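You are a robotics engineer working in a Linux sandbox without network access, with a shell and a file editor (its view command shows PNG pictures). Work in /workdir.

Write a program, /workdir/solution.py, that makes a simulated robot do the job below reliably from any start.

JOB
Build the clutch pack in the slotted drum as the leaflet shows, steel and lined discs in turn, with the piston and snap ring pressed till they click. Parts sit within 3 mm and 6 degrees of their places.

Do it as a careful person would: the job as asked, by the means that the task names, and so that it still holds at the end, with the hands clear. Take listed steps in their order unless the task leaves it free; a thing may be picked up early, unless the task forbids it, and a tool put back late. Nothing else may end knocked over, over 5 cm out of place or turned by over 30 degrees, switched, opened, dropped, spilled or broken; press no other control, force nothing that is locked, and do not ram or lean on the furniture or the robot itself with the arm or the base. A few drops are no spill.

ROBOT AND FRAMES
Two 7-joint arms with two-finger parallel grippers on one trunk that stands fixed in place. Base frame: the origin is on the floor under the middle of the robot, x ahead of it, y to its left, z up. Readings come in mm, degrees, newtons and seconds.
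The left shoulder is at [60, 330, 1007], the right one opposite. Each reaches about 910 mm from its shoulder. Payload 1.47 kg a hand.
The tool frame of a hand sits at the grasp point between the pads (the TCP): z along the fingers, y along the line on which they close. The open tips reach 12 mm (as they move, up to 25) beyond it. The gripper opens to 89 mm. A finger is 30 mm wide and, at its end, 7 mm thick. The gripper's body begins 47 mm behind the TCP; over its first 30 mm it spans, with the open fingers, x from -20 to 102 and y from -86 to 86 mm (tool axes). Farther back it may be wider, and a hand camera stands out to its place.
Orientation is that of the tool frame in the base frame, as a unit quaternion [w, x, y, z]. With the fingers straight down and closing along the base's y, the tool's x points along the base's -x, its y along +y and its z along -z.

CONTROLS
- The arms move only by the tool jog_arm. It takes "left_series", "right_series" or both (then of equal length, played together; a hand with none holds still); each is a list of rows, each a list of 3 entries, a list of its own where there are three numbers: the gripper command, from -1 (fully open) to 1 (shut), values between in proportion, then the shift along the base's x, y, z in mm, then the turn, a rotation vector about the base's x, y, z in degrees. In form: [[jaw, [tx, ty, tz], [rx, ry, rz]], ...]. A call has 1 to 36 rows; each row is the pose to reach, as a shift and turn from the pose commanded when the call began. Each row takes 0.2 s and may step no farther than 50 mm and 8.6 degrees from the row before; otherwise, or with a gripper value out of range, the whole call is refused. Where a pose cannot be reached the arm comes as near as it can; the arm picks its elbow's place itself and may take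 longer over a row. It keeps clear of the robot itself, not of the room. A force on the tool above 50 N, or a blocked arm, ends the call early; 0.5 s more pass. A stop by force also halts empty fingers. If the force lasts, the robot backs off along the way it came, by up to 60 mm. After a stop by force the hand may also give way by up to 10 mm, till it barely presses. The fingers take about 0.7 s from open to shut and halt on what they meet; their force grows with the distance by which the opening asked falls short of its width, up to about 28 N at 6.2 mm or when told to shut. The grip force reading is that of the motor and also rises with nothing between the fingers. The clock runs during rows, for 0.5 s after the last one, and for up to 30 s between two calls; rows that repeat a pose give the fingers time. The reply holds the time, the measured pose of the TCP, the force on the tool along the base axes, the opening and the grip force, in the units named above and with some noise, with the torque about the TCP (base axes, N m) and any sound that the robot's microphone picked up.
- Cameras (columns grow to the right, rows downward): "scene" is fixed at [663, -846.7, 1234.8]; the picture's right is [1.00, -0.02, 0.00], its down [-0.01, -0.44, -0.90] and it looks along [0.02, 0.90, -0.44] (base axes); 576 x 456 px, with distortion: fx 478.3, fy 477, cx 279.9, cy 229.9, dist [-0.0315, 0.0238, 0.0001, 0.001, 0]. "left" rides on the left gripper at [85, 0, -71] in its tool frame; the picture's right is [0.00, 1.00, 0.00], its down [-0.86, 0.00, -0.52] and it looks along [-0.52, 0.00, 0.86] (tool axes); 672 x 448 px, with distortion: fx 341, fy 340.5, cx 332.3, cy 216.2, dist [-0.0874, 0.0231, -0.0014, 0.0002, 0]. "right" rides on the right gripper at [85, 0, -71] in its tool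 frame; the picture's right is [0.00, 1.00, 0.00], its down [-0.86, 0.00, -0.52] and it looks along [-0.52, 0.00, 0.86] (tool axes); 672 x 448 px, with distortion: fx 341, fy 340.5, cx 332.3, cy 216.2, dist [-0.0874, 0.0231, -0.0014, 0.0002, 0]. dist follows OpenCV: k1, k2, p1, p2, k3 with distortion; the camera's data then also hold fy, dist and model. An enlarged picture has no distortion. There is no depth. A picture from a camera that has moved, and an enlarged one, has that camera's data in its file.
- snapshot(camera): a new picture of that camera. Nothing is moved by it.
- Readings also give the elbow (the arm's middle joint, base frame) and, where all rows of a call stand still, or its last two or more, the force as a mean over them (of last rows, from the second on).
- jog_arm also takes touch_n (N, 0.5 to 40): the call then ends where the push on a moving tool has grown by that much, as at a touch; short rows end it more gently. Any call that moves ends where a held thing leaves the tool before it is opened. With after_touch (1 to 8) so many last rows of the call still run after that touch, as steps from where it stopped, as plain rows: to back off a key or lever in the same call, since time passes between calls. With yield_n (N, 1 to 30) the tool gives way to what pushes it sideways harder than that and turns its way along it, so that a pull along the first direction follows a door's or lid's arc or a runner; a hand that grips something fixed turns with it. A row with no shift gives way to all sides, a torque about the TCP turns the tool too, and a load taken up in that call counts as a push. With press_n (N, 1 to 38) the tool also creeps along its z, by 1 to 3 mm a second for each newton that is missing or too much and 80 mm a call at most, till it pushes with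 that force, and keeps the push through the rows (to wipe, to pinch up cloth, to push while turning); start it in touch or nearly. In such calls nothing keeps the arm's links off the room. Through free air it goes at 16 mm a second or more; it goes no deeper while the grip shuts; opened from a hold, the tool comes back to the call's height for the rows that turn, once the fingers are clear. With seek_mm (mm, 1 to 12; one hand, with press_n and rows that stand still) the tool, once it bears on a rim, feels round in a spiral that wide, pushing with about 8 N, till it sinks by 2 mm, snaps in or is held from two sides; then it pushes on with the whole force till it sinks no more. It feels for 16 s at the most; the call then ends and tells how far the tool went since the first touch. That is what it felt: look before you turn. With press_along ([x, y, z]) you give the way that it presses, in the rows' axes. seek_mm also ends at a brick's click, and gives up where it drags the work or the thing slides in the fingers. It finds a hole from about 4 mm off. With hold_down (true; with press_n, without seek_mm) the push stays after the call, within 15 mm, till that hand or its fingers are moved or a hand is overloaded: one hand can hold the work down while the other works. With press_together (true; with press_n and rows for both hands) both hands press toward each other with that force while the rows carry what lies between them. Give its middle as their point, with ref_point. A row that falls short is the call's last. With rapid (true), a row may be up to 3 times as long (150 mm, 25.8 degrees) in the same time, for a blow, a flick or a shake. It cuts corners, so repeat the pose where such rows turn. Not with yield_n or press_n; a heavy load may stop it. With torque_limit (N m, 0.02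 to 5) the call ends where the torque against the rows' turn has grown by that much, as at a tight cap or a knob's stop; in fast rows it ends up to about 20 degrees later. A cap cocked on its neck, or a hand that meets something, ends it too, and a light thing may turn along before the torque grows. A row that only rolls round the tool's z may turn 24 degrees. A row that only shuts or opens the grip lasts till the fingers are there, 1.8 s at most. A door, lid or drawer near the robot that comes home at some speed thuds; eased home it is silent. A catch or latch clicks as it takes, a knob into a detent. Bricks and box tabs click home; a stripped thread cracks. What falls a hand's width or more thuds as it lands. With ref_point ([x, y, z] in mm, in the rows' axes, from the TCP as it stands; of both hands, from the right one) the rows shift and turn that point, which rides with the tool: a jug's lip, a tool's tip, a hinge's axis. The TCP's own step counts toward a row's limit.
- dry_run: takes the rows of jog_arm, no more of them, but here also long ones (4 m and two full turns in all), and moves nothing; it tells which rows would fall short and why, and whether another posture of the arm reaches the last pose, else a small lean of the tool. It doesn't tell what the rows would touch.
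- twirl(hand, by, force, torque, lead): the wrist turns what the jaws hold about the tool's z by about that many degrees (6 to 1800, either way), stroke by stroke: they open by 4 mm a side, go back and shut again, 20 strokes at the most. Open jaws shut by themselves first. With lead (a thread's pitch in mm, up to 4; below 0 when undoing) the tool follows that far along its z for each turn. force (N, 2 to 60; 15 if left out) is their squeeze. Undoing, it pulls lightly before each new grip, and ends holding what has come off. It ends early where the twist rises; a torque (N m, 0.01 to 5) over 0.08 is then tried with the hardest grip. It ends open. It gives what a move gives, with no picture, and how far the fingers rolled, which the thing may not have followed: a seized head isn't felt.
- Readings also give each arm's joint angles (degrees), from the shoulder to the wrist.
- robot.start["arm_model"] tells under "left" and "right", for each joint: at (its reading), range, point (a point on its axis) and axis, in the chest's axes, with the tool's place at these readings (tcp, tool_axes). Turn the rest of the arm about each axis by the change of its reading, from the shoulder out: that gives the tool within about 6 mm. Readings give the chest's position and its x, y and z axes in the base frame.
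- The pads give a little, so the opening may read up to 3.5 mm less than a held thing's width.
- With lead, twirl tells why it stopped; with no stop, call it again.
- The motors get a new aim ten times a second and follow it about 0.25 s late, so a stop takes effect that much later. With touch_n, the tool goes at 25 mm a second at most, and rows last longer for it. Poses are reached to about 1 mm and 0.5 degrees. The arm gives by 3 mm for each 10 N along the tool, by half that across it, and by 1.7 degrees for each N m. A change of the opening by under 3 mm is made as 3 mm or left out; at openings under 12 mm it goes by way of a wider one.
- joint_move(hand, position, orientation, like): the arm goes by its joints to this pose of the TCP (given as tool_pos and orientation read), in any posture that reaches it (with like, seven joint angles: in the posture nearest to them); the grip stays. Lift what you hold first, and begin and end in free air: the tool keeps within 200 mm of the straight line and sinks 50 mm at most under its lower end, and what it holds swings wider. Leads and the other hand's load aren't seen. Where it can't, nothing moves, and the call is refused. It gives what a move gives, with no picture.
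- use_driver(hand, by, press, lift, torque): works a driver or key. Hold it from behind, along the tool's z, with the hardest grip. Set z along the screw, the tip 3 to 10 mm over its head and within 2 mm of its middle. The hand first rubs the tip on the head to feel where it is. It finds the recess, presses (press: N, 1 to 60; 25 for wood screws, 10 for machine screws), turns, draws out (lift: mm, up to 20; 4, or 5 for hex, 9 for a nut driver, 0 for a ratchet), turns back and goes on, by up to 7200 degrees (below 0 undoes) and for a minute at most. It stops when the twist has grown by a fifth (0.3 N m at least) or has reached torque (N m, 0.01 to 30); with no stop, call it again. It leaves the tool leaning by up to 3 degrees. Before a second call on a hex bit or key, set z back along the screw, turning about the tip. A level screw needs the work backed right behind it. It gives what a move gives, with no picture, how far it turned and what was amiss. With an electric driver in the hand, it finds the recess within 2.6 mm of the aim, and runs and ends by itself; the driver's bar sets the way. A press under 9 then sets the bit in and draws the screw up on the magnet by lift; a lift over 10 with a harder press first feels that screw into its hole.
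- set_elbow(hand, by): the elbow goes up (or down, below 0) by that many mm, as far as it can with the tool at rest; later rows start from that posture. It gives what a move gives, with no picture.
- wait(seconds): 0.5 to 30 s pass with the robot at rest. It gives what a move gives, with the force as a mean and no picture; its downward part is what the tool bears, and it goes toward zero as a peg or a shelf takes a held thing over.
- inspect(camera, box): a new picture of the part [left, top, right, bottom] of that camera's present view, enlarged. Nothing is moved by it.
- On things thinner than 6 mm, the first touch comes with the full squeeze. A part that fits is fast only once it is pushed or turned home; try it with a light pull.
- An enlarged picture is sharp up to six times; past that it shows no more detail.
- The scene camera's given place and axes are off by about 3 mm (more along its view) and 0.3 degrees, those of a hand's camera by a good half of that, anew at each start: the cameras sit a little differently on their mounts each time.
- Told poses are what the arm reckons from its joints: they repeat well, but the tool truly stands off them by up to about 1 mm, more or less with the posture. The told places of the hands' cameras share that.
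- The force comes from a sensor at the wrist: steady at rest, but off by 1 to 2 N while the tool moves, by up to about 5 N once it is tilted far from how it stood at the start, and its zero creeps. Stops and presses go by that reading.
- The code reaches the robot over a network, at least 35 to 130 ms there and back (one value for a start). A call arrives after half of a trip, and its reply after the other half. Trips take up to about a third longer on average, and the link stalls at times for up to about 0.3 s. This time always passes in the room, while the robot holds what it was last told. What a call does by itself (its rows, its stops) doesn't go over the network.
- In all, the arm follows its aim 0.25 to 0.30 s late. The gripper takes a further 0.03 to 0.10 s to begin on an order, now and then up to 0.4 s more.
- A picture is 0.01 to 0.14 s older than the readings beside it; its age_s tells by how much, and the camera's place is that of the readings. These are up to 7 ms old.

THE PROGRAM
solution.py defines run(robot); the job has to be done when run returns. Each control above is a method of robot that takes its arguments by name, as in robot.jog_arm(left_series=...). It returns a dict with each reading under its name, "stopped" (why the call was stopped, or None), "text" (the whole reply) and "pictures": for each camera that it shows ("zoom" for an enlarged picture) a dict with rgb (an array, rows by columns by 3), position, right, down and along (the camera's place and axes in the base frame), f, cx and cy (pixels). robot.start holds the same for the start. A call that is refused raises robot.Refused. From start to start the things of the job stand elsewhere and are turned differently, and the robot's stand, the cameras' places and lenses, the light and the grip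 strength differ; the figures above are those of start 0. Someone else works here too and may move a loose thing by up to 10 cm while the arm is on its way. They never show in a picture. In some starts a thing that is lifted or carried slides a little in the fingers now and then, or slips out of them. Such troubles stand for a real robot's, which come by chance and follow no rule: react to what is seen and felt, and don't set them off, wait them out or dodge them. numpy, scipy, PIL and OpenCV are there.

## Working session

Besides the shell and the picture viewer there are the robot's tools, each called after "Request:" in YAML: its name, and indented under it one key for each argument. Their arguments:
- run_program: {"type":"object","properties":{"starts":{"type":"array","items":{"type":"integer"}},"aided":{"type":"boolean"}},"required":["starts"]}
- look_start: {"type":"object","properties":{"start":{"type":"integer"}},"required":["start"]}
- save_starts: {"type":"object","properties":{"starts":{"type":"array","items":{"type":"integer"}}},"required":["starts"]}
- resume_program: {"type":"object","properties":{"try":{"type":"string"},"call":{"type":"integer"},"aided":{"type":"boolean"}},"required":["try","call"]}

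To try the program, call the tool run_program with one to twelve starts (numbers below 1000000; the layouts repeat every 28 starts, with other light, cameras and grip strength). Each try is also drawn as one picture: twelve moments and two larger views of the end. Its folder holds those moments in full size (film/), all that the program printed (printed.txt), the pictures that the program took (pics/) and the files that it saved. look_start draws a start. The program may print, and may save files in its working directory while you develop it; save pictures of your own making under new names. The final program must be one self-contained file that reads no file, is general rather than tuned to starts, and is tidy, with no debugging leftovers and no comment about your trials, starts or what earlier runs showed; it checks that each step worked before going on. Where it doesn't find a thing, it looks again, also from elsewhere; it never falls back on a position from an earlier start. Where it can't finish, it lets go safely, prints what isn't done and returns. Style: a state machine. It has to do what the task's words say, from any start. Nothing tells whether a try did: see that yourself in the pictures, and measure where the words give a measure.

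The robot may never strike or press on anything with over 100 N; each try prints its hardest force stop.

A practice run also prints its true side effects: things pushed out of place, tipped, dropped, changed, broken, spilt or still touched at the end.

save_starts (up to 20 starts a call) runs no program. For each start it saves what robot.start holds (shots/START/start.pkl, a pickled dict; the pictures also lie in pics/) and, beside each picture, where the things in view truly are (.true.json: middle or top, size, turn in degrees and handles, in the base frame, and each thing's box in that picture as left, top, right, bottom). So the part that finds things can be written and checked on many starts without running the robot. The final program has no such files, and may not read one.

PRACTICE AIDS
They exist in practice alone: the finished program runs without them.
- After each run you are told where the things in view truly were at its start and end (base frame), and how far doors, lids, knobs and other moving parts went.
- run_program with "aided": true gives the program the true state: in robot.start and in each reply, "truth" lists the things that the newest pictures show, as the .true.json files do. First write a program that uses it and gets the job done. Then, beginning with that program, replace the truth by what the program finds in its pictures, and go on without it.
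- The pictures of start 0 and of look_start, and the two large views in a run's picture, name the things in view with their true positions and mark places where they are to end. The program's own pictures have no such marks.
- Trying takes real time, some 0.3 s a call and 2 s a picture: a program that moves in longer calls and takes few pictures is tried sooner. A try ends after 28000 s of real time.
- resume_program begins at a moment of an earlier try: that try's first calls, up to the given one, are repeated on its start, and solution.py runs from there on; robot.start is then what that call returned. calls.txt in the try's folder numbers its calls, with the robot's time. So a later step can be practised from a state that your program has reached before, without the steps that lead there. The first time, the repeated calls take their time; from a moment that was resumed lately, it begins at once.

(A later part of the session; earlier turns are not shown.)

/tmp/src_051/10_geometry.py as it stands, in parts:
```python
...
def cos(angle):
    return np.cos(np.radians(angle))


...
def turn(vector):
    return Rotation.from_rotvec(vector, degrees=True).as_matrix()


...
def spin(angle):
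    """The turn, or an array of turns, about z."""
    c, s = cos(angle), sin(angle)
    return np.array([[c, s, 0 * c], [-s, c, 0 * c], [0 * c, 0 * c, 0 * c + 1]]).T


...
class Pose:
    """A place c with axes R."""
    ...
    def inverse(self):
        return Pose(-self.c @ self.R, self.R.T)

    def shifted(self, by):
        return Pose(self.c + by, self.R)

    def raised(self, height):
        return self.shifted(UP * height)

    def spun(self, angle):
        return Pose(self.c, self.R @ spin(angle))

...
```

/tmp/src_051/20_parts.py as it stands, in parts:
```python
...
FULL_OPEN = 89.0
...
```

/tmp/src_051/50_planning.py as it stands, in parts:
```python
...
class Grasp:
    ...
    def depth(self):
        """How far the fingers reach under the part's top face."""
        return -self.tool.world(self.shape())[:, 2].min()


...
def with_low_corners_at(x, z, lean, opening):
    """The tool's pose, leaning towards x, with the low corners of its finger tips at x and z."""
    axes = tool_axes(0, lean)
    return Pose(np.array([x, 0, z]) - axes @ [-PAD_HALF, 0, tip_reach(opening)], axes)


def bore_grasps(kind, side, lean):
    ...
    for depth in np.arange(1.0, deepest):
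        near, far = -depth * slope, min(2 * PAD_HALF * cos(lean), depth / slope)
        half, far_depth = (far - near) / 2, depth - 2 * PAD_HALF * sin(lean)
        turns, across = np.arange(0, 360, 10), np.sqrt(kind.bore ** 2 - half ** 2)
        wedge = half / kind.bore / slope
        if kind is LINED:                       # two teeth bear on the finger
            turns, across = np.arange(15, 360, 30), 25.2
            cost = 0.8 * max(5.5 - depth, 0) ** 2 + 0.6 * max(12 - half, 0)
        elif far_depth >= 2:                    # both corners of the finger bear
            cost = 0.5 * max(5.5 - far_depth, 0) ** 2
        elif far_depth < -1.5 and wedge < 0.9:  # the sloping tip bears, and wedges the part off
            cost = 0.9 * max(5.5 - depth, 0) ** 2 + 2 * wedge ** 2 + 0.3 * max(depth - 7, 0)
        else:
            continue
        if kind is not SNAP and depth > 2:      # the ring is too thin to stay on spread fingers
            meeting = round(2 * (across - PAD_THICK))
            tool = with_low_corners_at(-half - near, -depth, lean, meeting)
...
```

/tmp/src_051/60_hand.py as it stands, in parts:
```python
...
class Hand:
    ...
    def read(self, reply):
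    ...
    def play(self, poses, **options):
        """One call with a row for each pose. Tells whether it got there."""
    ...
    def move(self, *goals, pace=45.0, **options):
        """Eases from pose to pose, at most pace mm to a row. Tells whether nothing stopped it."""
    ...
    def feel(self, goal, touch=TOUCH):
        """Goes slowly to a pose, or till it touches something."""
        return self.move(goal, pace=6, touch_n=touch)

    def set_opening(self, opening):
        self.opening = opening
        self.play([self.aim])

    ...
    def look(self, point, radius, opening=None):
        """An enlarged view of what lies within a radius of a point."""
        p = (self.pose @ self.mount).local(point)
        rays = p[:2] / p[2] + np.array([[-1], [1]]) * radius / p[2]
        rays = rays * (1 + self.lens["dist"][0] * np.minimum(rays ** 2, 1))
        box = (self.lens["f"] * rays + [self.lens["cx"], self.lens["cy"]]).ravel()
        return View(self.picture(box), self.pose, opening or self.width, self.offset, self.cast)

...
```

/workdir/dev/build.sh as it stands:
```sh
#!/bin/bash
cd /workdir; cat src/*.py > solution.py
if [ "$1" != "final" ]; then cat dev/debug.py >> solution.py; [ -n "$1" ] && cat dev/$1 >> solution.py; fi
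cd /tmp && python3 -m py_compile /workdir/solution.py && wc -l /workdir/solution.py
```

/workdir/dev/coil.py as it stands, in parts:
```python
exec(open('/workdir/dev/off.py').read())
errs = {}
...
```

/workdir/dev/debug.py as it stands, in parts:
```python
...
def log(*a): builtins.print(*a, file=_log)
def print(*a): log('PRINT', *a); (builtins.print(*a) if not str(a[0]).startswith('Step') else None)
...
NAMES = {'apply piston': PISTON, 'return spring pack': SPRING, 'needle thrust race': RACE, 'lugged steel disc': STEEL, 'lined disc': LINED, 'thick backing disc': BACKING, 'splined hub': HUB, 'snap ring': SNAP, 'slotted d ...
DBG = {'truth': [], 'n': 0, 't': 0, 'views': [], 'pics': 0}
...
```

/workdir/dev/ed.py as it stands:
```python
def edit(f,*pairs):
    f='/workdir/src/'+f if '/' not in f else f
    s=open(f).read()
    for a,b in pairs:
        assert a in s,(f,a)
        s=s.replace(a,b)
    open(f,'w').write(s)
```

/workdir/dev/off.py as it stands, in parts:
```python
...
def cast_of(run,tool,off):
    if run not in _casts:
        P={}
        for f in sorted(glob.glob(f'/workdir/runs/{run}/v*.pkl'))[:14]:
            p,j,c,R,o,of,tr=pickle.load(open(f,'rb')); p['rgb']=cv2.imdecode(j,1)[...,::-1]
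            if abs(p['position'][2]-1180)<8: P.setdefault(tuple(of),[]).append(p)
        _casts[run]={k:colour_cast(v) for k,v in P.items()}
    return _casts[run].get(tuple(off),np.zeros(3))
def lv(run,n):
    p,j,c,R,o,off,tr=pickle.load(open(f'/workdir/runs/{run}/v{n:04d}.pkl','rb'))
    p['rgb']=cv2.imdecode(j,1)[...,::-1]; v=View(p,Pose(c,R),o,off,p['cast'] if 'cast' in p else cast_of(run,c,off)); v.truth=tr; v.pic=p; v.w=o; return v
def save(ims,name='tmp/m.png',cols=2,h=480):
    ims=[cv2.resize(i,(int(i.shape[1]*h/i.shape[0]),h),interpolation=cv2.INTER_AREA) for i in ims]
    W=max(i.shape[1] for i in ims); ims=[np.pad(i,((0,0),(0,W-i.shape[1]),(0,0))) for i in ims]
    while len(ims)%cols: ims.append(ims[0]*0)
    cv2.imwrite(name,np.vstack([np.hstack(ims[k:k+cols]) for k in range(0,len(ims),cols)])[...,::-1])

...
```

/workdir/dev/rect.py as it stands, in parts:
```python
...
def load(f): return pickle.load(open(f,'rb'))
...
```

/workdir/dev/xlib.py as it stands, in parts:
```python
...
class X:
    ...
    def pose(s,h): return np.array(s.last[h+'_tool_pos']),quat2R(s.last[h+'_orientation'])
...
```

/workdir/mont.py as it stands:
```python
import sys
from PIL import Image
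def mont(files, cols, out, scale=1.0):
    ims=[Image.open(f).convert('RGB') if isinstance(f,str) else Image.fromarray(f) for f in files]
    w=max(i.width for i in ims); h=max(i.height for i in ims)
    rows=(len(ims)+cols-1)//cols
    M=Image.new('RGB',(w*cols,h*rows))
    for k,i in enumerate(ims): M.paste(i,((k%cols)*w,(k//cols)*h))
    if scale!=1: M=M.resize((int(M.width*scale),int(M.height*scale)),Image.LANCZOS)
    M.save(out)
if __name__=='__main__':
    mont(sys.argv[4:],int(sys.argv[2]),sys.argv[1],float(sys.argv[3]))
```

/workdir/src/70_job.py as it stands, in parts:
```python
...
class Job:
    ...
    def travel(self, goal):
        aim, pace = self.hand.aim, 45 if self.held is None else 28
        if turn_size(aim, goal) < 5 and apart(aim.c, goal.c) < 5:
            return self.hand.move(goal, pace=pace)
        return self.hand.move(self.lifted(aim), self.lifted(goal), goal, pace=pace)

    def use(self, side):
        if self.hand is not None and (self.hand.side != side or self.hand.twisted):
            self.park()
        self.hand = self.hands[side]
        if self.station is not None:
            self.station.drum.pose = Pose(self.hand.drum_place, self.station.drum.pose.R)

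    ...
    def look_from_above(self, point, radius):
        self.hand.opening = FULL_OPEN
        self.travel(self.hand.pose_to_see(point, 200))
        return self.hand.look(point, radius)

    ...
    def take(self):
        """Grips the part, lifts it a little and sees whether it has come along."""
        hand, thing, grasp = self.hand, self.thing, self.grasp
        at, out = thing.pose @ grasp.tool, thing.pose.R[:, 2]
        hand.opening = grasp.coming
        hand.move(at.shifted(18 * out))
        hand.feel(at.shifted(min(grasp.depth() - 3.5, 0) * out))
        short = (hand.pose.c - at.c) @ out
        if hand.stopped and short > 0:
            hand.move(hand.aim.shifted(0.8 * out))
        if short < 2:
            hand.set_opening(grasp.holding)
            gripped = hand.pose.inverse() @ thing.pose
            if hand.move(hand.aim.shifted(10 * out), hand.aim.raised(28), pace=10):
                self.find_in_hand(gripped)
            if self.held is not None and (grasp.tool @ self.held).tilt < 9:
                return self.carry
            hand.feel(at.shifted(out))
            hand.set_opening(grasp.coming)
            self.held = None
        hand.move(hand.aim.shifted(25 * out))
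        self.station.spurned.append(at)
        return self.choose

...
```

```bash
cd /workdir; sed -n 372,450p runs/052_start185/log.txt | cut -c1-190; cat > dev/v1.py <<'EOF'
exec(open('/workdir/dev/off.py').read())
run=sys.argv[1]
vs = sorted(int(os.path.basename(f)[1:5]) for f in glob.glob(f'/workdir/runs/{run}/v*.pkl'))
sel=[v for v in vs if int(sys.argv[2])<=v<=int(sys.argv[3])]
print(sel)
if len(sys.argv)>4: sel=[int(a) for a in sys.argv[4:]]
ims=[]
for n in sel[:12]:
    im=np.ascontiguousarray((255*(lv(run,n).rgb/255.)**0.8).astype(np.uint8)); cv2.putText(im,str(n),(5,25),0,.9,(255,0,0),2); ims.append(im)
save(ims,cols=3,h=380)
EOF
python3 dev/v1.py 052_start185 595 665
```

```text
    rock 4 -5.2
#595 t=794 let_go
   #596 r 745.8 0.7 844.7 F -0.3 0.7 1.0 w 42.8 g 0.0 
#597 t=797 check
   #598 r 746.7 0.7 866.5 F -0.1 0.6 0.6 w 88.7 g 0.0 
    drum [744.1   0.3 825.2] y-89.5 moved [-0.1  0.  -0. ] s0.77 n627 TRUE [745.0, 0.0, 791.0] t0 y-90 err
    seen hub [743.9   0.4 828.7] t0.7 y-74.9 s0.69 [-0.2  0.1 -0.5] TRUE [745.0, 0.0, 814.0] t0 y120 err [-1.2  0.5 -1.8]
#601 t=800 step_done
PRINT Step 13: the hub is in.
#601 t=800 choose
#601 t=800 examine
    snap r [ 642.9 -391.1  759.7] t6.3 y-95.2 s0.74 TRUE [643.0, -391.0, 759.0] t6 y-96 err [-0.1 -0.2 -0.3] no grasp 
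#605 t=807 choose
    cpu 19
#605 t=807 examine
    snap r [ 642.8 -391.2  760.1] t6.1 y-95.1 s0.84 TRUE [643.0, -391.0, 759.0] t6 y-96 err [-0.2 -0.3  0.1] r lean 0 depth 3 w10 band cost 4.7 dir -85
#609 t=830 approach
    close snap [0. 0. 0.] 0.0  [-19.2 -23.3   4.1]
#611 t=836 choose
    cpu 19
#611 t=836 examine
    snap r [ 642.8 -391.2  760.1] t6.1 y-95.1 s0.84 TRUE [662.0, -368.0, 755.0] t0 y-109 err [-19.2 -23.3   4.1] r lean 0 depth 3 w10 band cost 4.7 dir -85
#615 t=861 survey
    snap[-82,-368,-70]t1s0.77
    cast [array([ 2.,  0., -9.], dtype=float32), array([  5.,   0., -12.], dtype=float32)]
#633 t=888 choose
    cpu 19
#633 t=888 examine
    snap r [ 661.7 -367.8  755.7] t0.5 y-109.2 s0.72 TRUE [662.0, -368.0, 755.0] t0 y-109 err [-0.3  0.2 -0.3] r lean 12 depth 1 w7 band cost 9.2 dir -19
#637 t=915 choose
    cpu 19
#637 t=915 examine
    snap r [ 661.8 -367.7  755.7] t0.3 y-109.2 s0.76 TRUE [662.0, -368.0, 755.0] t0 y-109 err [-0.2  0.3 -0.3] r lean 24 depth 1 w7 band cost 10.3 dir -19
#641 t=939 approach
    close snap [ 0.4 -0.5 -0.1] 0.3  [ 0.2 -0.2 -0.3]
#643 t=942 take
   #645 r touch_n 678.4 -330.0 782.1 F -0.8 1.1 3.5 w 16.4 g 0.0 
   #646 r 678.8 -328.9 782.1 F 0.9 1.9 3.7 w 5.9 g 26.7 
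   #647 r 677.8 -329.4 802.2 F -0.1 1.1 1.1 w 0.0 g 20.2 {'stopped': 'in row 4 (right hand): the held thing left the tool; the commanded pose is now the measured one'}
   #649 r 678.1 -330.5 784.2 F 0.1 1.0 0.9 w 16.0 g 0.1 
#650 t=952 choose
    cpu 19
#650 t=952 examine
    snap r [ 660.1 -369.   756.8] t0.1 y-109.7 s0.76 TRUE [661.0, -369.0, 755.0] t0 y-110 err [-0.9  0.   0.8] r lean 18 depth 2 w7 band cost 7.5 dir 0
#654 t=974 approach
    close snap [ 0.8 -0.  -0.3] -0.2  [-0.1 -0.   0.5]
#656 t=977 take
   #659 r 664.2 -328.1 781.2 F 0.1 1.1 2.5 w 5.9 g 26.7 
   #660 r 664.2 -328.4 804.1 F 0.0 1.0 0.8 w 0.0 g 20.0 {'stopped': 'in row 5 (right hand): the held thing left the tool; the commanded pose is now the measured one'}
   #662 r 664.8 -327.9 784.1 F 0.3 0.9 1.1 w 16.0 g 0.1 
#663 t=986 choose
    cpu 17
#663 t=986 examine
    snap r [ 661.8 -372.1  756.7] t0.5 y-107.2 s0.71 TRUE [662.0, -372.0, 755.0] t0 y-107 err [-0.2 -0.1  0.7] r lean 0 depth 2 w10 band cost 3.5 dir -17
#667 t=1007 approach
    close snap [ 1.  -0.2 -0.7] 0.4  [ 0.8 -0.4 -0. ]
#669 t=1010 take
   #671 r touch_n 674.4 -334.0 778.3 F -0.2 0.9 3.9 w 18.7 g 0.0 
   #672 r 674.9 -334.2 779.4 F -0.5 0.9 5.3 w 0.0 g 21.9 
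   #673 r 673.9 -334.1 789.5 F 0.2 1.2 1.3 w 0.0 g 23.2 {'stopped': 'in row 3 (right hand): the held thing left the tool; the commanded pose is now the measured one'}
   #675 r 674.4 -334.0 779.8 F 0.0 0.8 1.1 w 18.7 g 0.0 
#676 t=1018 choose
    cpu 18
#676 t=1018 examine
    snap r [ 662.  -371.6  756.6] t0.2 y-107.9 s0.76 TRUE [663.0, -371.0, 755.0] t0 y-108 err [-1.  -0.6  0.6] r lean 0 depth 2 w10 band cost 4.1 dir -38
#680 t=1040 approach
    close snap [ 1.  -0.8 -0.9] 0.2  [ 0.  -1.4 -0.3]
#682 t=1044 take
   #684 r touch_n 687.6 -341.2 778.3 F 0.1 1.0 3.1 w 18.7 g 0.0 
   #685 r 688.3 -341.3 779.3 F 0.6 1.0 5.1 w 0.0 g 21.6 
   #686 r 687.1 -341.1 789.0 F 0.1 1.1 1.0 w 0.0 g 22.9 {'stopped': 'in row 3 (right hand): the held thing left the tool; the commanded pose is now the measured one'}
   #688 r 687.4 -341.3 779.4 F 0.1 1.2 0.9 w 18.7 g 0.1 
#689 t=1052 choose
    cpu 17
#689 t=1052 examine
    snap r [ 661.2 -372.9  755.7] t0.3 y-107.8 s0.72 TRUE [662.0, -373.0, 755.0] t0 y-108 err [-0.8  0.1 -0.3] r lean 39 depth 1 w6 band cost 10.6 dir -18
#693 t=1074 approach
    close snap [-0.1 -0.8  0.2] -0.1  [-0.9 -0.7 -0.1]
#695 t=1077 take
[599, 601, 603, 605, 607, 609, 611, 613, 615, 617, 619, 621, 623, 626, 628, 630, 632, 635, 637, 639, 641, 643, 652, 654, 656, 665]
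```

```bash
cd /workdir; python3 dev/v1.py 052_start185 0 0 603 605 609 611 613 635 637 643 654
```

```text
[]
```

View /workdir/tmp/m.png

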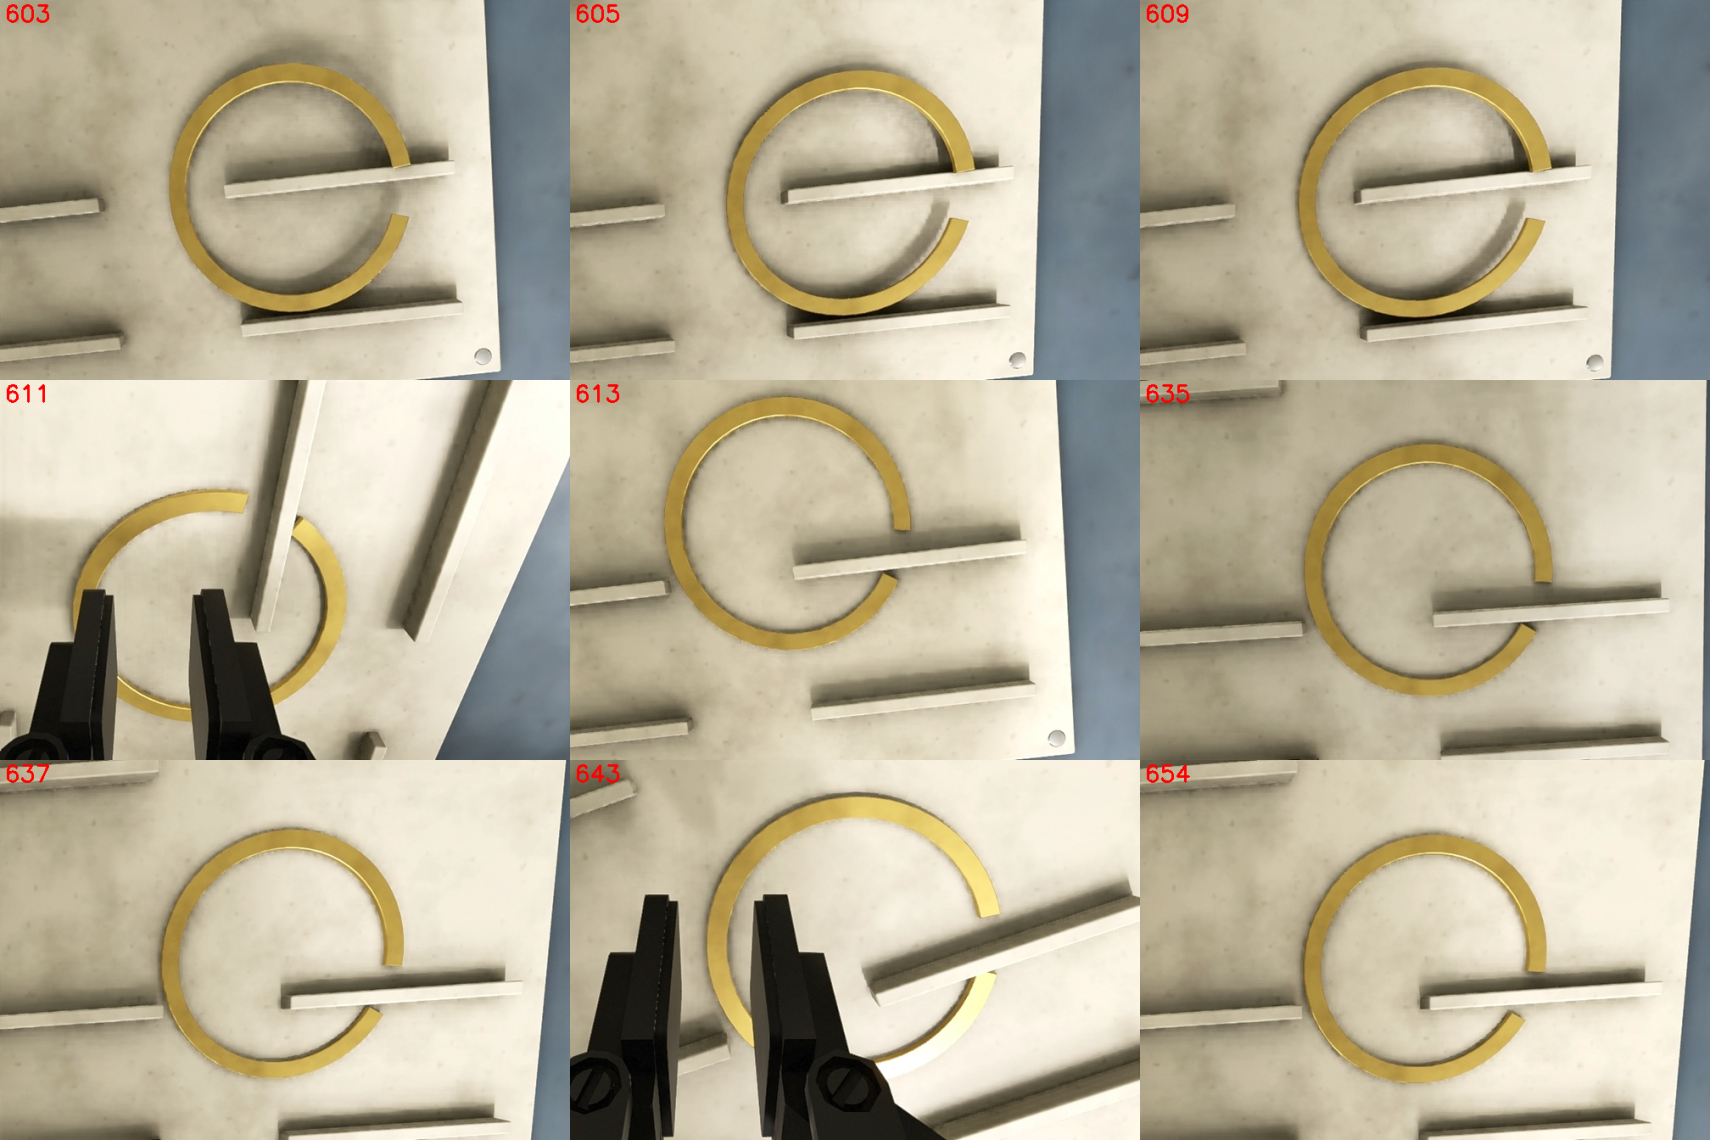

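```bash
cd /workdir; cat > dev/jumps.py <<'EOF'
import sys, glob, pickle, os, re, numpy as np
for d in sorted(sum((glob.glob(f'/workdir/runs/{r}_start*') for r in sys.argv[1:]), [])):
    if not os.path.exists(d + '/log.txt'): continue
    states = [(int(m[1]), m[2]) for m in re.finditer(r'^#(\d+) t=\d+ (\w+)', open(d + '/log.txt').read(), re.M)]
    last = {}; out = []
    for f in sorted(glob.glob(d + '/v*.pkl')):
        n = int(os.path.basename(f)[1:5])
        p, j, c, R, o, of, tr = pickle.load(open(f, 'rb'))
        for t in tr or []:
            k = t.get('id', t.get('key', t['name'])); cen = np.array(t['centre'])
            if t['name'] in ('lugged steel disc', 'lined disc'):
                old = last.setdefault(t['name'], [])
                if cen[2] < 772 and not any(np.linalg.norm(cen - x) < 6 for x in old):
                    if n > 30: out.append(f"{t['name'][:6]}#{n}->{cen.astype(int).tolist()}t{t['tilt']}")
                    old.append(cen)
                continue
            if k in last:
                m, was = last[k]
                between = [s for q, s in states if m <= q < n]
                if np.linalg.norm(cen - was) > 6 and not {'take', 'carry', 'lower', 'let_go', 'put_back'} & set(between):
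                    out.append(f"{t['name'][:6]}#{m}-{n}{between[-1:]}{(cen - was).astype(int).tolist()}z{cen[2]:.0f}t{t['tilt']}")
            last[k] = n, cen
    if last: print(os.path.basename(d), *[o.replace(' ', '') for o in out])
EOF
ls runs | sed 's/_.*//' | uniq -c | awk '$1>4' | tr '\n' ' '; python3 dev/jumps.py 052 050 046 045 044 043 042 041 040 039 038 037 036 035| awk 'NF>1' | cut -c1-250; python3 dev/jumps.py 052 050 046 045 044 043 042 041 040 039 038 037 036 035| wc -l
```

```text
     12 010       6 035      11 036      12 037      12 041       8 043      12 046      12 050      12 051       8 052 035_start1 lugged#43->[620,330,763]t0
036_start1 lugged#44->[620,330,763]t0
036_start11 snapr#826-831['examine'][5,-5,0]z763t0
036_start12 lined#457->[618,-199,763]t0
037_start1009 lugged#45->[620,330,763]t0
037_start1020 lined#180->[621,-199,763]t0
037_start39 thick#515-517['approach'][-13,-67,-1]z761t6 snapr#672-677['examine'][4,6,-1]z760t7
038_start1020 lugged#158->[620,100,763]t0 lugged#158->[755,100,763]t0 lined#158->[752,-189,763]t0 lugged#158->[618,238,763]t0 lined#158->[617,-328,763]t0 lugged#158->[755,230,763]t0 lined#158->[754,-311,763]t0 lined#475->[621,-199,763]t0
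041_start57 lugged#45->[620,330,763]t0
041_start64 return#168-175['check'][4,4,-6]z789t0
041_start67 thick#492-494['approach'][-8,-29,-1]z761t6
043_start84 spline#523-525[][23,-2,-6]z770t0
043_start85 lugged#45->[620,330,763]t0 lugged#491->[660,231,760]t6
043_start86 lined#292->[737,-197,763]t0 lugged#524->[674,102,760]t6
043_start89 lined#504->[721,-305,760]t6
043_start94 lined#453->[657,-269,762]t9
043_start96 lined#527->[621,-199,763]t0
043_start97 lugged#302->[770,70,761]t8 lugged#407->[668,26,759]t9 lugged#449->[664,32,759]t9
044_start92 lined#315->[729,-319,762]t9 lugged#315->[620,130,763]t0 lined#315->[620,-430,763]t0 lugged#315->[754,130,763]t0 lined#315->[757,-437,763]t0
046_start113 lugged#45->[620,329,763]t0
046_start124 lined#477->[619,-199,763]t0
050_start141 lugged#45->[620,330,763]t0
050_start152 lined#488->[621,-199,763]t0
052_start185 snapr#609-611['approach'][19,23,-4]z755t0
86
```

```bash
cd /workdir; cat dev/resume.py; cat dev/chaos.py; cat > /tmp/p.py <<'EOF'
import sys; sys.path.insert(0,'/workdir/dev')
from ed import edit
edit('50_planning.py', ('''        elif far_depth >= 2:                    # both corners of the finger bear''',
'''        elif far_depth >= min(depth, 2):        # both corners of the finger bear'''))
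edit('70_job.py', ('''        if hand.stopped and short > 0:
            hand.move(hand.aim.shifted(0.8 * out))
''', '''        if hand.stopped and grasp.depth() < 3.5:    # the tips slide along what the part lies on
            hand.move(hand.aim.shifted(-0.6 * out))
        elif hand.stopped and short > 0:
            hand.move(hand.aim.shifted(0.8 * out))
'''))
EOF
python3 /tmp/p.py; python3 dev/resume.py 052_start185:633:choose
```

```text
"""resume.py RUN:CALL[:state] ... [extra.py]"""
import sys,pickle,subprocess
out=[];extra=''
for a in sys.argv[1:]:
    if a.endswith('.py'): extra=open('/workdir/dev/'+a).read(); continue
    run,call,*name=a.split(':')
    S=pickle.load(open(f'/workdir/runs/{run}/states.pkl','rb'))
    out.append([s for s in S if s[0]==int(call) and (not name or s[1]==name[0])][0]); print(out[-1][:2])
open('/workdir/dev/_r.py','w').write(f'RESUME = {out!r}\n'+extra)
subprocess.run(['bash','/workdir/dev/build.sh','_r.py'])

_travel = Job.travel
_rng = {}
def _chaos(self, goal):
    if self.held is not None and self.release is not None:
        if not _rng:
            _rng['r'] = r = np.random.default_rng(int(abs(self.hands['left'].robot.start['left_tool_pos'][0] * 100)))
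            _rng['steps'] = set(r.choice(14, 3, replace=False).tolist())
        step = len(self.station.stack)
        if step in _rng['steps'] and self.station.holds(self.seat):
            _rng['steps'].remove(step); share = _rng['r'].uniform(0, 1.15)
            a, b = self.lifted(self.hand.aim), self.lifted(goal); share = min(share, 1)
            self.hand.move(a, Pose(a.c + share * (b.c - a.c), turn(share * turn_between(a.R, b.R)) @ a.R), pace=28)
            log(f'    CHAOS {self.thing.kind.name[:5]} {share:.2f}', self.station.frame.local((self.hand.pose @ self.held).c))
            self.hand.set_opening(self.grasp.leaving); self.hand.set_opening(self.grasp.holding)
    return _travel(self, goal)
Job.travel = _chaos
1786 /workdir/solution.py
(633, 'choose')
```

Request:
resume_program:
  try: "052_start185"
  call: 633
  aided: true

```text
start 185: the program ran to its end; ended at 1245 s after 136 calls; force stops 0; side effects: none; picture: runs/053_start185/film.png
truly, at the start (base frame, mm): return spring pack middle [587.0, 23.0, 766.0], turned -82.0 degrees; needle thrust race middle [590.0, -42.0, 764.0], turned -90.0 degrees; lugged steel disc middle [620.0, 150.0, 763.0], turned -57.0 degrees; lined disc middle [642.0, -140.0, 763.0], turned -85.0 degrees; lugged steel disc middle [768.0, 134.0, 762.0], turned -72.0 degrees; lined disc middle [759.0, -159.0, 763.0], turned -92.0 degrees; lugged steel disc middle [620.0, 280.0, 763.0], turned -54.0 degrees; lined disc middle [620.0, -257.0, 763.0], turned -89.0 degrees; lugged steel disc middle [756.0, 282.0, 763.0], turned -64.0 degrees; lined disc middle [759.0, -285.0, 763.0], turned -92.0 degrees; thick backing disc middle [632.0, 417.0, 764.0], turned -60.0 degrees; splined hub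 middle [606.0, -414.0, 778.0], turned 91.0 degrees; apply piston middle [732.0, 272.0, 773.0], turned -168.0 degrees; snap ring middle [643.0, -391.0, 763.0], turned -95.0 degrees
truly, at the end (base frame, mm): thick backing disc middle [745.0, 0.0, 818.0], turned -90.0 degrees; splined hub middle [745.0, 0.0, 814.0], turned 120.0 degrees; snap ring middle [661.0, -376.0, 755.0], turned -113.0 degrees
Not done: snap ring.
```

```bash
cd /workdir; grep -v cpu runs/053_start185/log.txt | sed 's/; the commanded pose.*//' | cut -c1-170 | head -70
```

```text
#635 t=0 choose
#635 t=0 examine
    snap r [ 661.8 -367.7  755.6] t0.3 y-109.2 s0.72 TRUE [662.0, -368.0, 755.0] t0 y-109 err [-0.2  0.3 -0.4] r lean 0 depth 1 w10 band cost 5.3 dir -19
#639 t=908 approach
    close snap [ 0.4 -0.5 -0.2] 0.5  [ 0.2 -0.2 -0.7]
#641 t=911 take
   #643 r touch_n 675.5 -330.2 778.4 F 0.1 0.9 1.8 w 18.4 g 0.1 {'stopped': 'touch'}
   #645 r 675.9 -330.4 779.3 F -0.5 1.2 5.6 w 0.0 g 22.5 
   #646 r 675.0 -330.5 789.3 F 0.1 0.6 0.8 w 0.0 g 20.4 {'stopped': 'in row 3 (right hand): the held thing left the tool
   #648 r 674.4 -330.8 779.7 F 0.3 0.8 1.6 w 18.7 g 0.0 
#649 t=921 choose
#649 t=921 examine
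    snap r [ 663.1 -365.2  756.2] t0.3 y-109.5 s0.73 TRUE [664.0, -365.0, 755.0] t0 y-110 err [-0.9 -0.2  0.2] r lean 0 depth 2 w10 band cost 5.1 dir -40
#653 t=941 approach
    close snap [ 0.7 -0.7 -0.7] 0.3  [-0.1 -0.9 -0.5]
#655 t=945 take
   #657 r touch_n 689.4 -334.7 778.3 F -0.6 1.0 3.9 w 19.3 g 0.2 
   #658 r 689.5 -334.8 779.2 F -0.7 1.0 6.3 w 0.0 g 21.8 
   #659 r 688.7 -335.4 790.7 F 0.1 0.6 1.3 w 0.0 g 21.7 {'stopped': 'in row 3 (right hand): the held thing left the tool
   #660 r touch_n 689.5 -334.8 779.6 F 0.3 0.6 2.3 w 0.0 g 22.1 
   #661 r 689.0 -335.2 779.2 F 0.2 0.6 1.1 w 18.7 g 0.0 
#662 t=954 choose
#662 t=954 examine
    snap r [ 663.7 -363.6  756.6] t0.3 y-110.5 s0.75 TRUE [664.0, -363.0, 755.0] t0 y-111 err [-0.2 -0.6  0.6] r lean 0 depth 2 w10 band cost 4.2 dir -1
#666 t=976 approach
    close snap [ 0.8  0.3 -0.6] 0.5  [ 0.6 -0.3 -0.1]
#668 t=979 take
   #670 r touch_n 664.8 -323.9 778.4 F 0.3 -0.1 3.8 w 18.4 g 0.1 
   #671 r 665.4 -323.6 779.4 F -0.2 0.9 5.4 w 0.0 g 22.5 
   #672 r 664.3 -323.3 792.0 F -0.1 0.6 1.2 w 0.0 g 20.9 {'stopped': 'in row 4 (right hand): the held thing left the tool
   #673 r touch_n 664.5 -323.6 779.7 F 0.6 0.7 0.9 w 0.0 g 21.2 
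   #674 r 664.4 -323.7 779.6 F 0.3 0.6 1.3 w 18.7 g 0.0 
#675 t=988 choose
#675 t=988 examine
    snap r [ 663.7 -367.9  756.6] t0.4 y-110.5 s0.68 TRUE [664.0, -368.0, 755.0] t0 y-111 err [-0.2  0.1  0.6] r lean 0 depth 2 w10 band cost 5.8 dir -60
#679 t=1010 choose
#679 t=1010 examine
    snap r [ 663.7 -368.   756.8] t0.4 y-110.5 s0.69 TRUE [664.0, -368.0, 755.0] t0 y-111 err [-0.3 -0.   0.8] r lean 0 depth 2 w10 band cost 4.5 dir -61
#683 t=1031 approach
    close snap [ 0.9 -1.6 -1.2] 0.3  [ 0.6 -1.6 -0.4]
#685 t=1036 take
   #687 r touch_n 698.7 -349.6 778.4 F 0.1 1.0 1.7 w 18.7 g 0.1 {'stopped': 'touch'}
   #689 r 699.1 -349.7 779.6 F 0.1 1.1 5.2 w 0.0 g 22.2 
   #690 r 698.6 -349.5 790.2 F 0.1 1.0 0.7 w 0.0 g 22.5 {'stopped': 'in row 3 (right hand): the held thing left the tool
   #691 r touch_n 698.6 -349.5 779.6 F 0.1 1.3 1.4 w 0.0 g 22.6 
   #692 r 698.5 -349.5 779.5 F 0.2 1.3 1.2 w 18.7 g 0.1 
#693 t=1046 choose
#693 t=1046 examine
    snap r [ 663.  -368.7  755.6] t0.4 y-110.3 s0.73 TRUE [663.0, -368.0, 755.0] t0 y-110 err [-0.  -0.8 -0.4] r lean 0 depth 1 w10 band cost 7.2 dir -80
#697 t=1069 approach
    close snap [ 0.2 -1.1 -0.8] 0.3  [ 0.2 -1.8 -1.1]
#699 t=1074 take
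   #701 r touch_n 702.2 -363.1 778.4 F -1.3 0.5 4.3 w 19.6 g 1.4 
   #702 r 703.0 -363.5 779.6 F -1.1 0.8 6.2 w 0.0 g 21.8 
   #703 r 702.1 -362.1 789.6 F 0.1 1.2 0.9 w 0.0 g 21.0 {'stopped': 'in row 3 (right hand): the held thing left the tool
   #704 r touch_n 702.2 -362.3 779.5 F 0.1 0.7 1.5 w 0.0 g 22.0 
   #705 r 702.1 -362.3 779.3 F 0.1 0.8 1.1 w 18.7 g 0.0 
#706 t=1083 choose
#706 t=1083 survey
    snap[-81,-369,-70]t1s0.75
#724 t=1132 choose
#724 t=1132 examine
    snap r [ 662.6 -368.7  755.8] t0.5 y-110.4 s0.75 TRUE [663.0, -368.0, 755.0] t0 y-111 err [-0.4 -0.7 -0.2] r lean 24 depth 1 w7 band cost 10.4 dir -20
#728 t=1157 choose
#728 t=1157 examine
    snap r [ 662.6 -368.8  755.7] t0.6 y-110.5 s0.74 TRUE [663.0, -368.0, 755.0] t0 y-111 err [-0.4 -0.8 -0.3] r lean 24 depth 1 w7 band cost 10.6 dir -20
#732 t=1180 approach
    close snap [ 0.4 -0.6 -0.1] 0.3  [-0.  -1.4 -0.4]
#734 t=1182 take
   #736 r touch_n 679.7 -330.8 782.4 F 0.1 1.4 0.8 w 16.0 g 0.1 {'stopped': 'touch'}
```

```bash
cd /workdir; cat > dev/x3.py <<'EOF'

def _truth(kind): return [u for u in DBG['truth'] if NAMES.get(u['name']) is kind][0]
def _exp(self):
    self.use('right'); hand = self.hand; thing = self.thing = self.loose[0]; kind = thing.kind
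    for lean, push, hold, mode in VARIANTS:
        self.look_from_above(thing.pose.c, 66); u = _truth(kind)
        if u['tilt'] > 3: log('tilted', u); break
        thing.pose = Pose([*u['centre'][:2], 755.5], spin(u['yaw']))
        slope = max(np.tan(np.radians(lean)), 1e-6); depth = 1.5
        near, far = -depth * slope, min(30 * cos(lean), depth / slope); half = (far - near) / 2
        across = np.sqrt(kind.bore ** 2 - half ** 2); outside = 44.4; meeting = round(outside - across)
        tool = with_low_corners_at(-half - near, -depth, lean, meeting).shifted([0, (outside + across) / 2, 0])
        at = thing.pose.spun(90) @ tool
        hand.opening = meeting + 9
        self.travel(at.raised(10)); f0 = hand.force
        hand.feel(at.raised(-5), touch=3)
        for _ in range(8):
            if hand.force[2] - f0[2] > push - 0.7: break
            hand.play([hand.aim.raised(-max(0.3, 0.2 * (push - hand.force[2] + f0[2])))])
        z0, fz = hand.pose.c[2], hand.force[2] - f0[2]
        if mode == 'slow':
            rows = [[float(1 - 2 * w / FULL_OPEN), [0, 0, 0], [0, 0, 0]] for w in np.linspace(hand.opening, hold, 8)]
            hand.read(self.robot.jog_arm(right_series=rows)); hand.opening = hold
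        hand.set_opening(hold)
        z1, w1, f1, g = hand.pose.c[2], hand.width, hand.force[2] - f0[2], hand.reply['right_finger_force']
        hand.move(hand.pose.raised(10), hand.pose.raised(28), pace=5)
        hand.set_opening(hold)
        hand.look(thing.pose.c, 60); u = _truth(kind)
        log(f'RESULT lean {lean} push {push} hold {hold} {mode}: F {fz:.1f}->{f1:.1f} z {z0:.1f}+{z1 - z0:.1f} w {w1} g {g} lifted w {hand.width} ring', u['centre'], u['tilt'])
        if hand.width > 3: hand.move(Pose([*hand.aim.c[:2], z1 + 0.7], hand.aim.R), pace=5)
        hand.set_opening(meeting + 9); hand.move(hand.aim.raised(20))
    return None
Job.choose = _exp
VARIANTS = [(0, 12, 0, ''), (0, 25, 0, ''), (0, 4, 7, 'slow'), (0, 12, 7, 'slow'), (2, 8, 0, ''), (4, 8, 0, ''), (8, 8, 0, ''), (12, 3, 0, ''), (12, 12, 0, ''), (18, 3, 0, ''), (18, 12, 0, ''), (24, 3, 0, ''), (24, 12, 0, ''), (33, 3, 0, ''), (33, 12, 0, '')]
EOF
python3 dev/resume.py 052_start185:633:choose x3.py
```

```text
1820 /workdir/solution.py
(633, 'choose')
```

Request:
resume_program:
  try: "052_start185"
  call: 633
  aided: true

```text
start 185: the program ran to its end; ended at 1164 s after 246 calls; force stops 0; side effects: none; picture: runs/054_start185/film.png
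truly, at the start (base frame, mm): return spring pack middle [587.0, 23.0, 766.0], turned -82.0 degrees; needle thrust race middle [590.0, -42.0, 764.0], turned -90.0 degrees; lugged steel disc middle [620.0, 150.0, 763.0], turned -57.0 degrees; lined disc middle [642.0, -140.0, 763.0], turned -85.0 degrees; lugged steel disc middle [768.0, 134.0, 762.0], turned -72.0 degrees; lined disc middle [759.0, -159.0, 763.0], turned -92.0 degrees; lugged steel disc middle [620.0, 280.0, 763.0], turned -54.0 degrees; lined disc middle [620.0, -257.0, 763.0], turned -89.0 degrees; lugged steel disc middle [756.0, 282.0, 763.0], turned -64.0 degrees; lined disc middle [759.0, -285.0, 763.0], turned -92.0 degrees; thick backing disc middle [632.0, 417.0, 764.0], turned -60.0 degrees; splined hub middle [606.0, -414.0, 778.0], turned 91.0 degrees; apply piston middle [732.0, 272.0, 773.0], turned -168.0 degrees; snap ring middle [643.0, -391.0, 763.0], turned -95.0 degrees
truly, at the end (base frame, mm): thick backing disc middle [745.0, 0.0, 818.0], turned -90.0 degrees; splined hub middle [745.0, 0.0, 814.0], turned 120.0 degrees; snap ring middle [663.0, -377.0, 755.0], turned -113.0 degrees; slotted drum middle [745.0, 0.0, 791.0], turned -90.0 degrees; leaflet middle [969.0, -96.0, 883.0], turned -97.0 degrees
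```

```bash
cd /workdir; grep -E "RESULT|tilted|Error" runs/054_start185/log.txt | cut -c1-170
```

```text
RESULT lean 0 push 12 hold 0 : F 12.2->11.3 z 778.3+1.1 w 0.0 g 22.1 lifted w 0.0 ring [663.0, -367.0, 755.0] 0
RESULT lean 0 push 25 hold 0 : F 23.6->22.1 z 777.9+1.3 w 0.0 g 21.5 lifted w 0.0 ring [664.0, -363.0, 755.0] 0
RESULT lean 0 push 4 hold 7 slow: F 4.3->5.9 z 778.2+1.4 w 6.8 g 0.1 lifted w 6.8 ring [665.0, -363.0, 755.0] 0
RESULT lean 0 push 12 hold 7 slow: F 11.9->12.4 z 778.1+1.1 w 7.2 g 3.3 lifted w 5.9 ring [666.0, -363.0, 755.0] 0
RESULT lean 2 push 8 hold 0 : F 8.9->8.4 z 778.5+1.2 w 0.0 g 21.8 lifted w 0.0 ring [666.0, -363.0, 755.0] 0
RESULT lean 4 push 8 hold 0 : F 8.7->8.4 z 779.3+0.8 w 0.0 g 21.9 lifted w 0.0 ring [665.0, -363.0, 755.0] 0
RESULT lean 8 push 8 hold 0 : F 7.6->7.2 z 780.0+-0.4 w 6.5 g 27.6 lifted w 0.0 ring [665.0, -363.0, 755.0] 0
RESULT lean 12 push 3 hold 0 : F 2.6->4.8 z 780.8+0.8 w 0.0 g 21.8 lifted w 0.0 ring [665.0, -363.0, 755.0] 0
RESULT lean 12 push 12 hold 0 : F 12.7->10.7 z 780.6+-0.2 w 6.5 g 27.1 lifted w 0.0 ring [665.0, -363.0, 755.0] 0
RESULT lean 18 push 3 hold 0 : F 3.8->2.9 z 781.7+-0.4 w 6.5 g 27.2 lifted w 0.0 ring [665.0, -363.0, 755.0] 0
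RESULT lean 18 push 12 hold 0 : F 11.0->11.4 z 781.6+-0.5 w 6.5 g 27.1 lifted w 0.0 ring [666.0, -363.0, 755.0] 0
RESULT lean 24 push 3 hold 0 : F 2.5->2.8 z 782.0+-0.2 w 5.9 g 26.9 lifted w 0.0 ring [663.0, -367.0, 755.0] 0
RESULT lean 24 push 12 hold 0 : F 12.7->11.6 z 782.1+-0.3 w 6.5 g 3.0 lifted w 0.0 ring [663.0, -370.0, 755.0] 0
RESULT lean 33 push 3 hold 0 : F 2.5->2.2 z 782.5+-0.3 w 6.5 g 26.8 lifted w 0.0 ring [661.0, -372.0, 755.0] 0
RESULT lean 33 push 12 hold 0 : F 11.8->9.4 z 782.6+-0.5 w 5.9 g 26.7 lifted w 0.0 ring [663.0, -377.0, 755.0] 0
```

```bash
cd /workdir; cat > dev/x3.py <<'EOF'

def _truth(kind): return [u for u in DBG['truth'] if NAMES.get(u['name']) is kind][0]
def _exp(self):
    self.use('right'); hand = self.hand; thing = self.thing = self.loose[0]; kind = thing.kind
    for lean, x, hold, follow in VARIANTS:
        self.look_from_above(thing.pose.c, 66); u = _truth(kind)
        if u['tilt'] > 3: log('tilted', u); break
        thing.pose = Pose([*u['centre'][:2], 755.5], spin(u['yaw']))
        tool = with_low_corners_at(x, -1.5, lean, 7).shifted([0, 41.1, 0])
        at = thing.pose.spun(90) @ tool
        hand.opening = 16
        self.travel(at.raised(10)); f0 = hand.force
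        hand.feel(at.raised(-5), touch=3)
        for _ in range(8):
            if hand.force[2] - f0[2] > 7: break
            hand.play([hand.aim.raised(-max(0.3, 0.2 * (8 - hand.force[2] + f0[2])))])
        hand.set_opening(hold)
        base, out = hand.pose, []
        far = thing.pose.spun(90) @ Pose([0, -44.4, -1.5])
        for h in (2, 4, 7, 10, 14, 20):
            goal = far @ Pose([0, 0, 0], turn([follow * np.degrees(h / 86), 0, 0])) @ far.inverse() @ base
            goal = goal.raised(base.c[2] + h - goal.c[2])
            hand.move(goal, pace=4)
            hand.look(thing.pose.c, 60); u = _truth(kind)
            out.append(f"{h}:z{u['centre'][2] - 755:.0f}t{u['tilt']}w{hand.width}")
            if hand.width < 2: break
        log(f'RESULT lean {lean} x {x} hold {hold} follow {follow}', *out)
        if hand.width > 2: hand.move(base.raised(1), pace=5)
        hand.set_opening(16); hand.move(hand.aim.raised(20))
    return None
Job.choose = _exp
VARIANTS = [(12, -4, 0, 0), (12, -4, 0, 1), (24, -2, 0, 0), (24, -2, 0, 1), (24, -2, 3, 0), (24, -2, 4.5, 0), (36, -1, 0, 0), (36, -1, 0, 1), (24, -6, 0, 0), (24, 2, 0, 0), (12, -8, 0, 0), (12, 0, 0, 0), (8, -6, 3, 0)]
EOF
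python3 dev/resume.py 052_start185:633:choose x3.py
```

```text
1818 /workdir/solution.py
(633, 'choose')
```

Request:
resume_program:
  try: "052_start185"
  call: 633
  aided: true

```text
start 185: the program ran to its end; ended at 1141 s after 260 calls; force stops 0; side effects: none; picture: runs/055_start185/film.png
truly, at the start (base frame, mm): return spring pack middle [587.0, 23.0, 766.0], turned -82.0 degrees; needle thrust race middle [590.0, -42.0, 764.0], turned -90.0 degrees; lugged steel disc middle [620.0, 150.0, 763.0], turned -57.0 degrees; lined disc middle [642.0, -140.0, 763.0], turned -85.0 degrees; lugged steel disc middle [768.0, 134.0, 762.0], turned -72.0 degrees; lined disc middle [759.0, -159.0, 763.0], turned -92.0 degrees; lugged steel disc middle [620.0, 280.0, 763.0], turned -54.0 degrees; lined disc middle [620.0, -257.0, 763.0], turned -89.0 degrees; lugged steel disc middle [756.0, 282.0, 763.0], turned -64.0 degrees; lined disc middle [759.0, -285.0, 763.0], turned -92.0 degrees; thick backing disc middle [632.0, 417.0, 764.0], turned -60.0 degrees; splined hub middle [606.0, -414.0, 778.0], turned 91.0 degrees; apply piston middle [732.0, 272.0, 773.0], turned -168.0 degrees; snap ring middle [643.0, -391.0, 763.0], turned -95.0 degrees
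truly, at the end (base frame, mm): thick backing disc middle [745.0, 0.0, 818.0], turned -90.0 degrees; splined hub middle [745.0, 0.0, 814.0], turned 120.0 degrees; snap ring middle [660.0, -377.0, 755.0], turned -114.0 degrees; slotted drum middle [745.0, 0.0, 791.0], turned -90.0 degrees; leaflet middle [969.0, -96.0, 883.0], turned -97.0 degrees
```

```bash
cd /workdir; grep -E "RESULT|tilted|Error" runs/055_start185/log.txt | cut -c1-170
```

```text
RESULT lean 12 x -4 hold 0 follow 0 2:z1t1w6.5 4:z2t2w5.9 7:z0t0w0.0
RESULT lean 12 x -4 hold 0 follow 1 2:z1t1w5.9 4:z0t0w0.0
RESULT lean 24 x -2 hold 0 follow 0 2:z1t0w5.9 4:z0t0w0.0
RESULT lean 24 x -2 hold 0 follow 1 2:z1t1w6.5 4:z0t0w0.0
RESULT lean 24 x -2 hold 3 follow 0 2:z1t1w5.9 4:z0t0w4.0 7:z0t0w4.0 10:z0t0w4.0 14:z0t0w4.0 20:z0t0w4.0
RESULT lean 24 x -2 hold 4.5 follow 0 2:z1t1w5.9 4:z2t3w5.9 7:z0t0w4.0 10:z0t0w4.0 14:z0t0w4.0 20:z0t0w4.0
RESULT lean 36 x -1 hold 0 follow 0 2:z1t1w6.5 4:z2t2w6.5 7:z0t0w0.0
RESULT lean 36 x -1 hold 0 follow 1 2:z1t1w5.9 4:z2t2w5.9 7:z4t4w5.9 10:z5t6w5.6 14:z0t0w0.0
RESULT lean 24 x -6 hold 0 follow 0 2:z1t1w6.8 4:z3t1w6.8 7:z6t1w6.8 10:z0t0w0.0
RESULT lean 24 x 2 hold 0 follow 0 2:z1t1w5.9 4:z2t2w5.9 7:z0t0w0.0
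RESULT lean 12 x -8 hold 0 follow 0 2:z0t0w0.0
RESULT lean 12 x 0 hold 0 follow 0 2:z0t0w0.0
RESULT lean 8 x -6 hold 3 follow 0 2:z1t1w6.5 4:z0t0w4.0 7:z0t0w4.0 10:z0t0w4.0 14:z0t0w4.0 20:z0t0w4.0
```

```bash
cd /workdir; cat > dev/x3.py <<'EOF'

def _truth(kind): return [u for u in DBG['truth'] if NAMES.get(u['name']) is kind][0]
def _exp(self):
    self.use('right'); hand = self.hand; thing = self.thing = self.loose[0]; kind = thing.kind
    for lean, x, push in VARIANTS:
        self.look_from_above(thing.pose.c, 66); u = _truth(kind)
        if u['tilt'] > 3: log('tilted', u['centre'], u['tilt']); break
        thing.pose = Pose([*u['centre'][:2], 755.5], spin(u['yaw']))
        tool = with_low_corners_at(x, -1.5, lean, 7).shifted([0, 41.1, 0])
        at = thing.pose.spun(90) @ tool
        hand.opening = 16
        self.travel(at.raised(10)); f0 = hand.force
        hand.feel(at.raised(-5))
        hand.move(hand.aim.raised(-push))
        hand.set_opening(0); base, out, t0, fz = hand.pose, [], DBG['t'], hand.force[2] - f0[2]
        hand.move(base.raised(7))
        for k in range(6):
            hand.look(thing.pose.c, 60); u = _truth(kind)
            out.append(f"{DBG['t'] - t0:.1f}:z{u['centre'][2] - 755:.0f}t{u['tilt']}")
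            if hand.width < 2: break
            hand.set_opening(0)
        log(f'RESULT lean {lean} x {x} F {fz:.1f}', *out)
        if hand.width > 2: hand.move(base.raised(1), pace=5)
        hand.set_opening(16); hand.move(hand.aim.raised(20))
    return None
Job.choose = _exp
VARIANTS = [(lean, x, 1) for lean in (18, 27, 36) for x in (-1, -4, -6, -9)] + [(27, -6, 0), (27, -6, 3), (36, -6, 0), (36, -12, 1), (27, -12, 1)]
EOF
python3 dev/resume.py 052_start185:633:choose x3.py
```

```text
1813 /workdir/solution.py
(633, 'choose')
```

Request:
resume_program:
  try: "052_start185"
  call: 633
  aided: true

```text
start 185: the program ran to its end; ended at 1102 s after 196 calls; force stops 0; side effects: none; picture: runs/056_start185/film.png
truly, at the start (base frame, mm): return spring pack middle [587.0, 23.0, 766.0], turned -82.0 degrees; needle thrust race middle [590.0, -42.0, 764.0], turned -90.0 degrees; lugged steel disc middle [620.0, 150.0, 763.0], turned -57.0 degrees; lined disc middle [642.0, -140.0, 763.0], turned -85.0 degrees; lugged steel disc middle [768.0, 134.0, 762.0], turned -72.0 degrees; lined disc middle [759.0, -159.0, 763.0], turned -92.0 degrees; lugged steel disc middle [620.0, 280.0, 763.0], turned -54.0 degrees; lined disc middle [620.0, -257.0, 763.0], turned -89.0 degrees; lugged steel disc middle [756.0, 282.0, 763.0], turned -64.0 degrees; lined disc middle [759.0, -285.0, 763.0], turned -92.0 degrees; thick backing disc middle [632.0, 417.0, 764.0], turned -60.0 degrees; splined hub middle [606.0, -414.0, 778.0], turned 91.0 degrees; apply piston middle [732.0, 272.0, 773.0], turned -168.0 degrees; snap ring middle [643.0, -391.0, 763.0], turned -95.0 degrees
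truly, at the end (base frame, mm): thick backing disc middle [745.0, 0.0, 818.0], turned -90.0 degrees; splined hub middle [745.0, 0.0, 814.0], turned 120.0 degrees; snap ring middle [658.0, -365.0, 755.0], turned -115.0 degrees; slotted drum middle [745.0, 0.0, 791.0], turned -90.0 degrees; leaflet middle [969.0, -96.0, 883.0], turned -97.0 degrees
```

```bash
cd /workdir; grep -E "RESULT|tilted|Error" runs/056_start185/log.txt | cut -c1-170
```

```text
RESULT lean 18 x -1 F 3.7 0.9:z0t0
RESULT lean 18 x -4 F 2.6 1.3:z0t0
RESULT lean 18 x -6 F 2.5 1.2:z0t0
RESULT lean 18 x -9 F 2.9 1.1:z0t0
RESULT lean 27 x -1 F 2.9 1.1:z0t0
RESULT lean 27 x -4 F 2.2 1.1:z0t0
RESULT lean 27 x -6 F 2.7 1.1:z0t0
RESULT lean 27 x -9 F 2.3 1.1:z0t0
RESULT lean 36 x -1 F 2.4 1.1:z0t0
RESULT lean 36 x -4 F 2.7 1.1:z0t0
RESULT lean 36 x -6 F 3.0 1.1:z0t0
RESULT lean 36 x -9 F 2.1 1.0:z7t0 1.8:z7t0 2.7:z7t0 3.6:z7t0 4.4:z7t0 5.3:z7t0
RESULT lean 27 x -6 F 6.5 0.9:z0t0
RESULT lean 27 x -6 F 4.8 1.0:z4t4 1.9:z4t5 2.7:z4t5 3.6:z4t5 4.4:z4t5 5.3:z4t5
RESULT lean 36 x -6 F -0.1 1.0:z0t0
RESULT lean 36 x -12 F 2.6 0.9:z0t0
RESULT lean 27 x -12 F 5.5 0.9:z0t0
```

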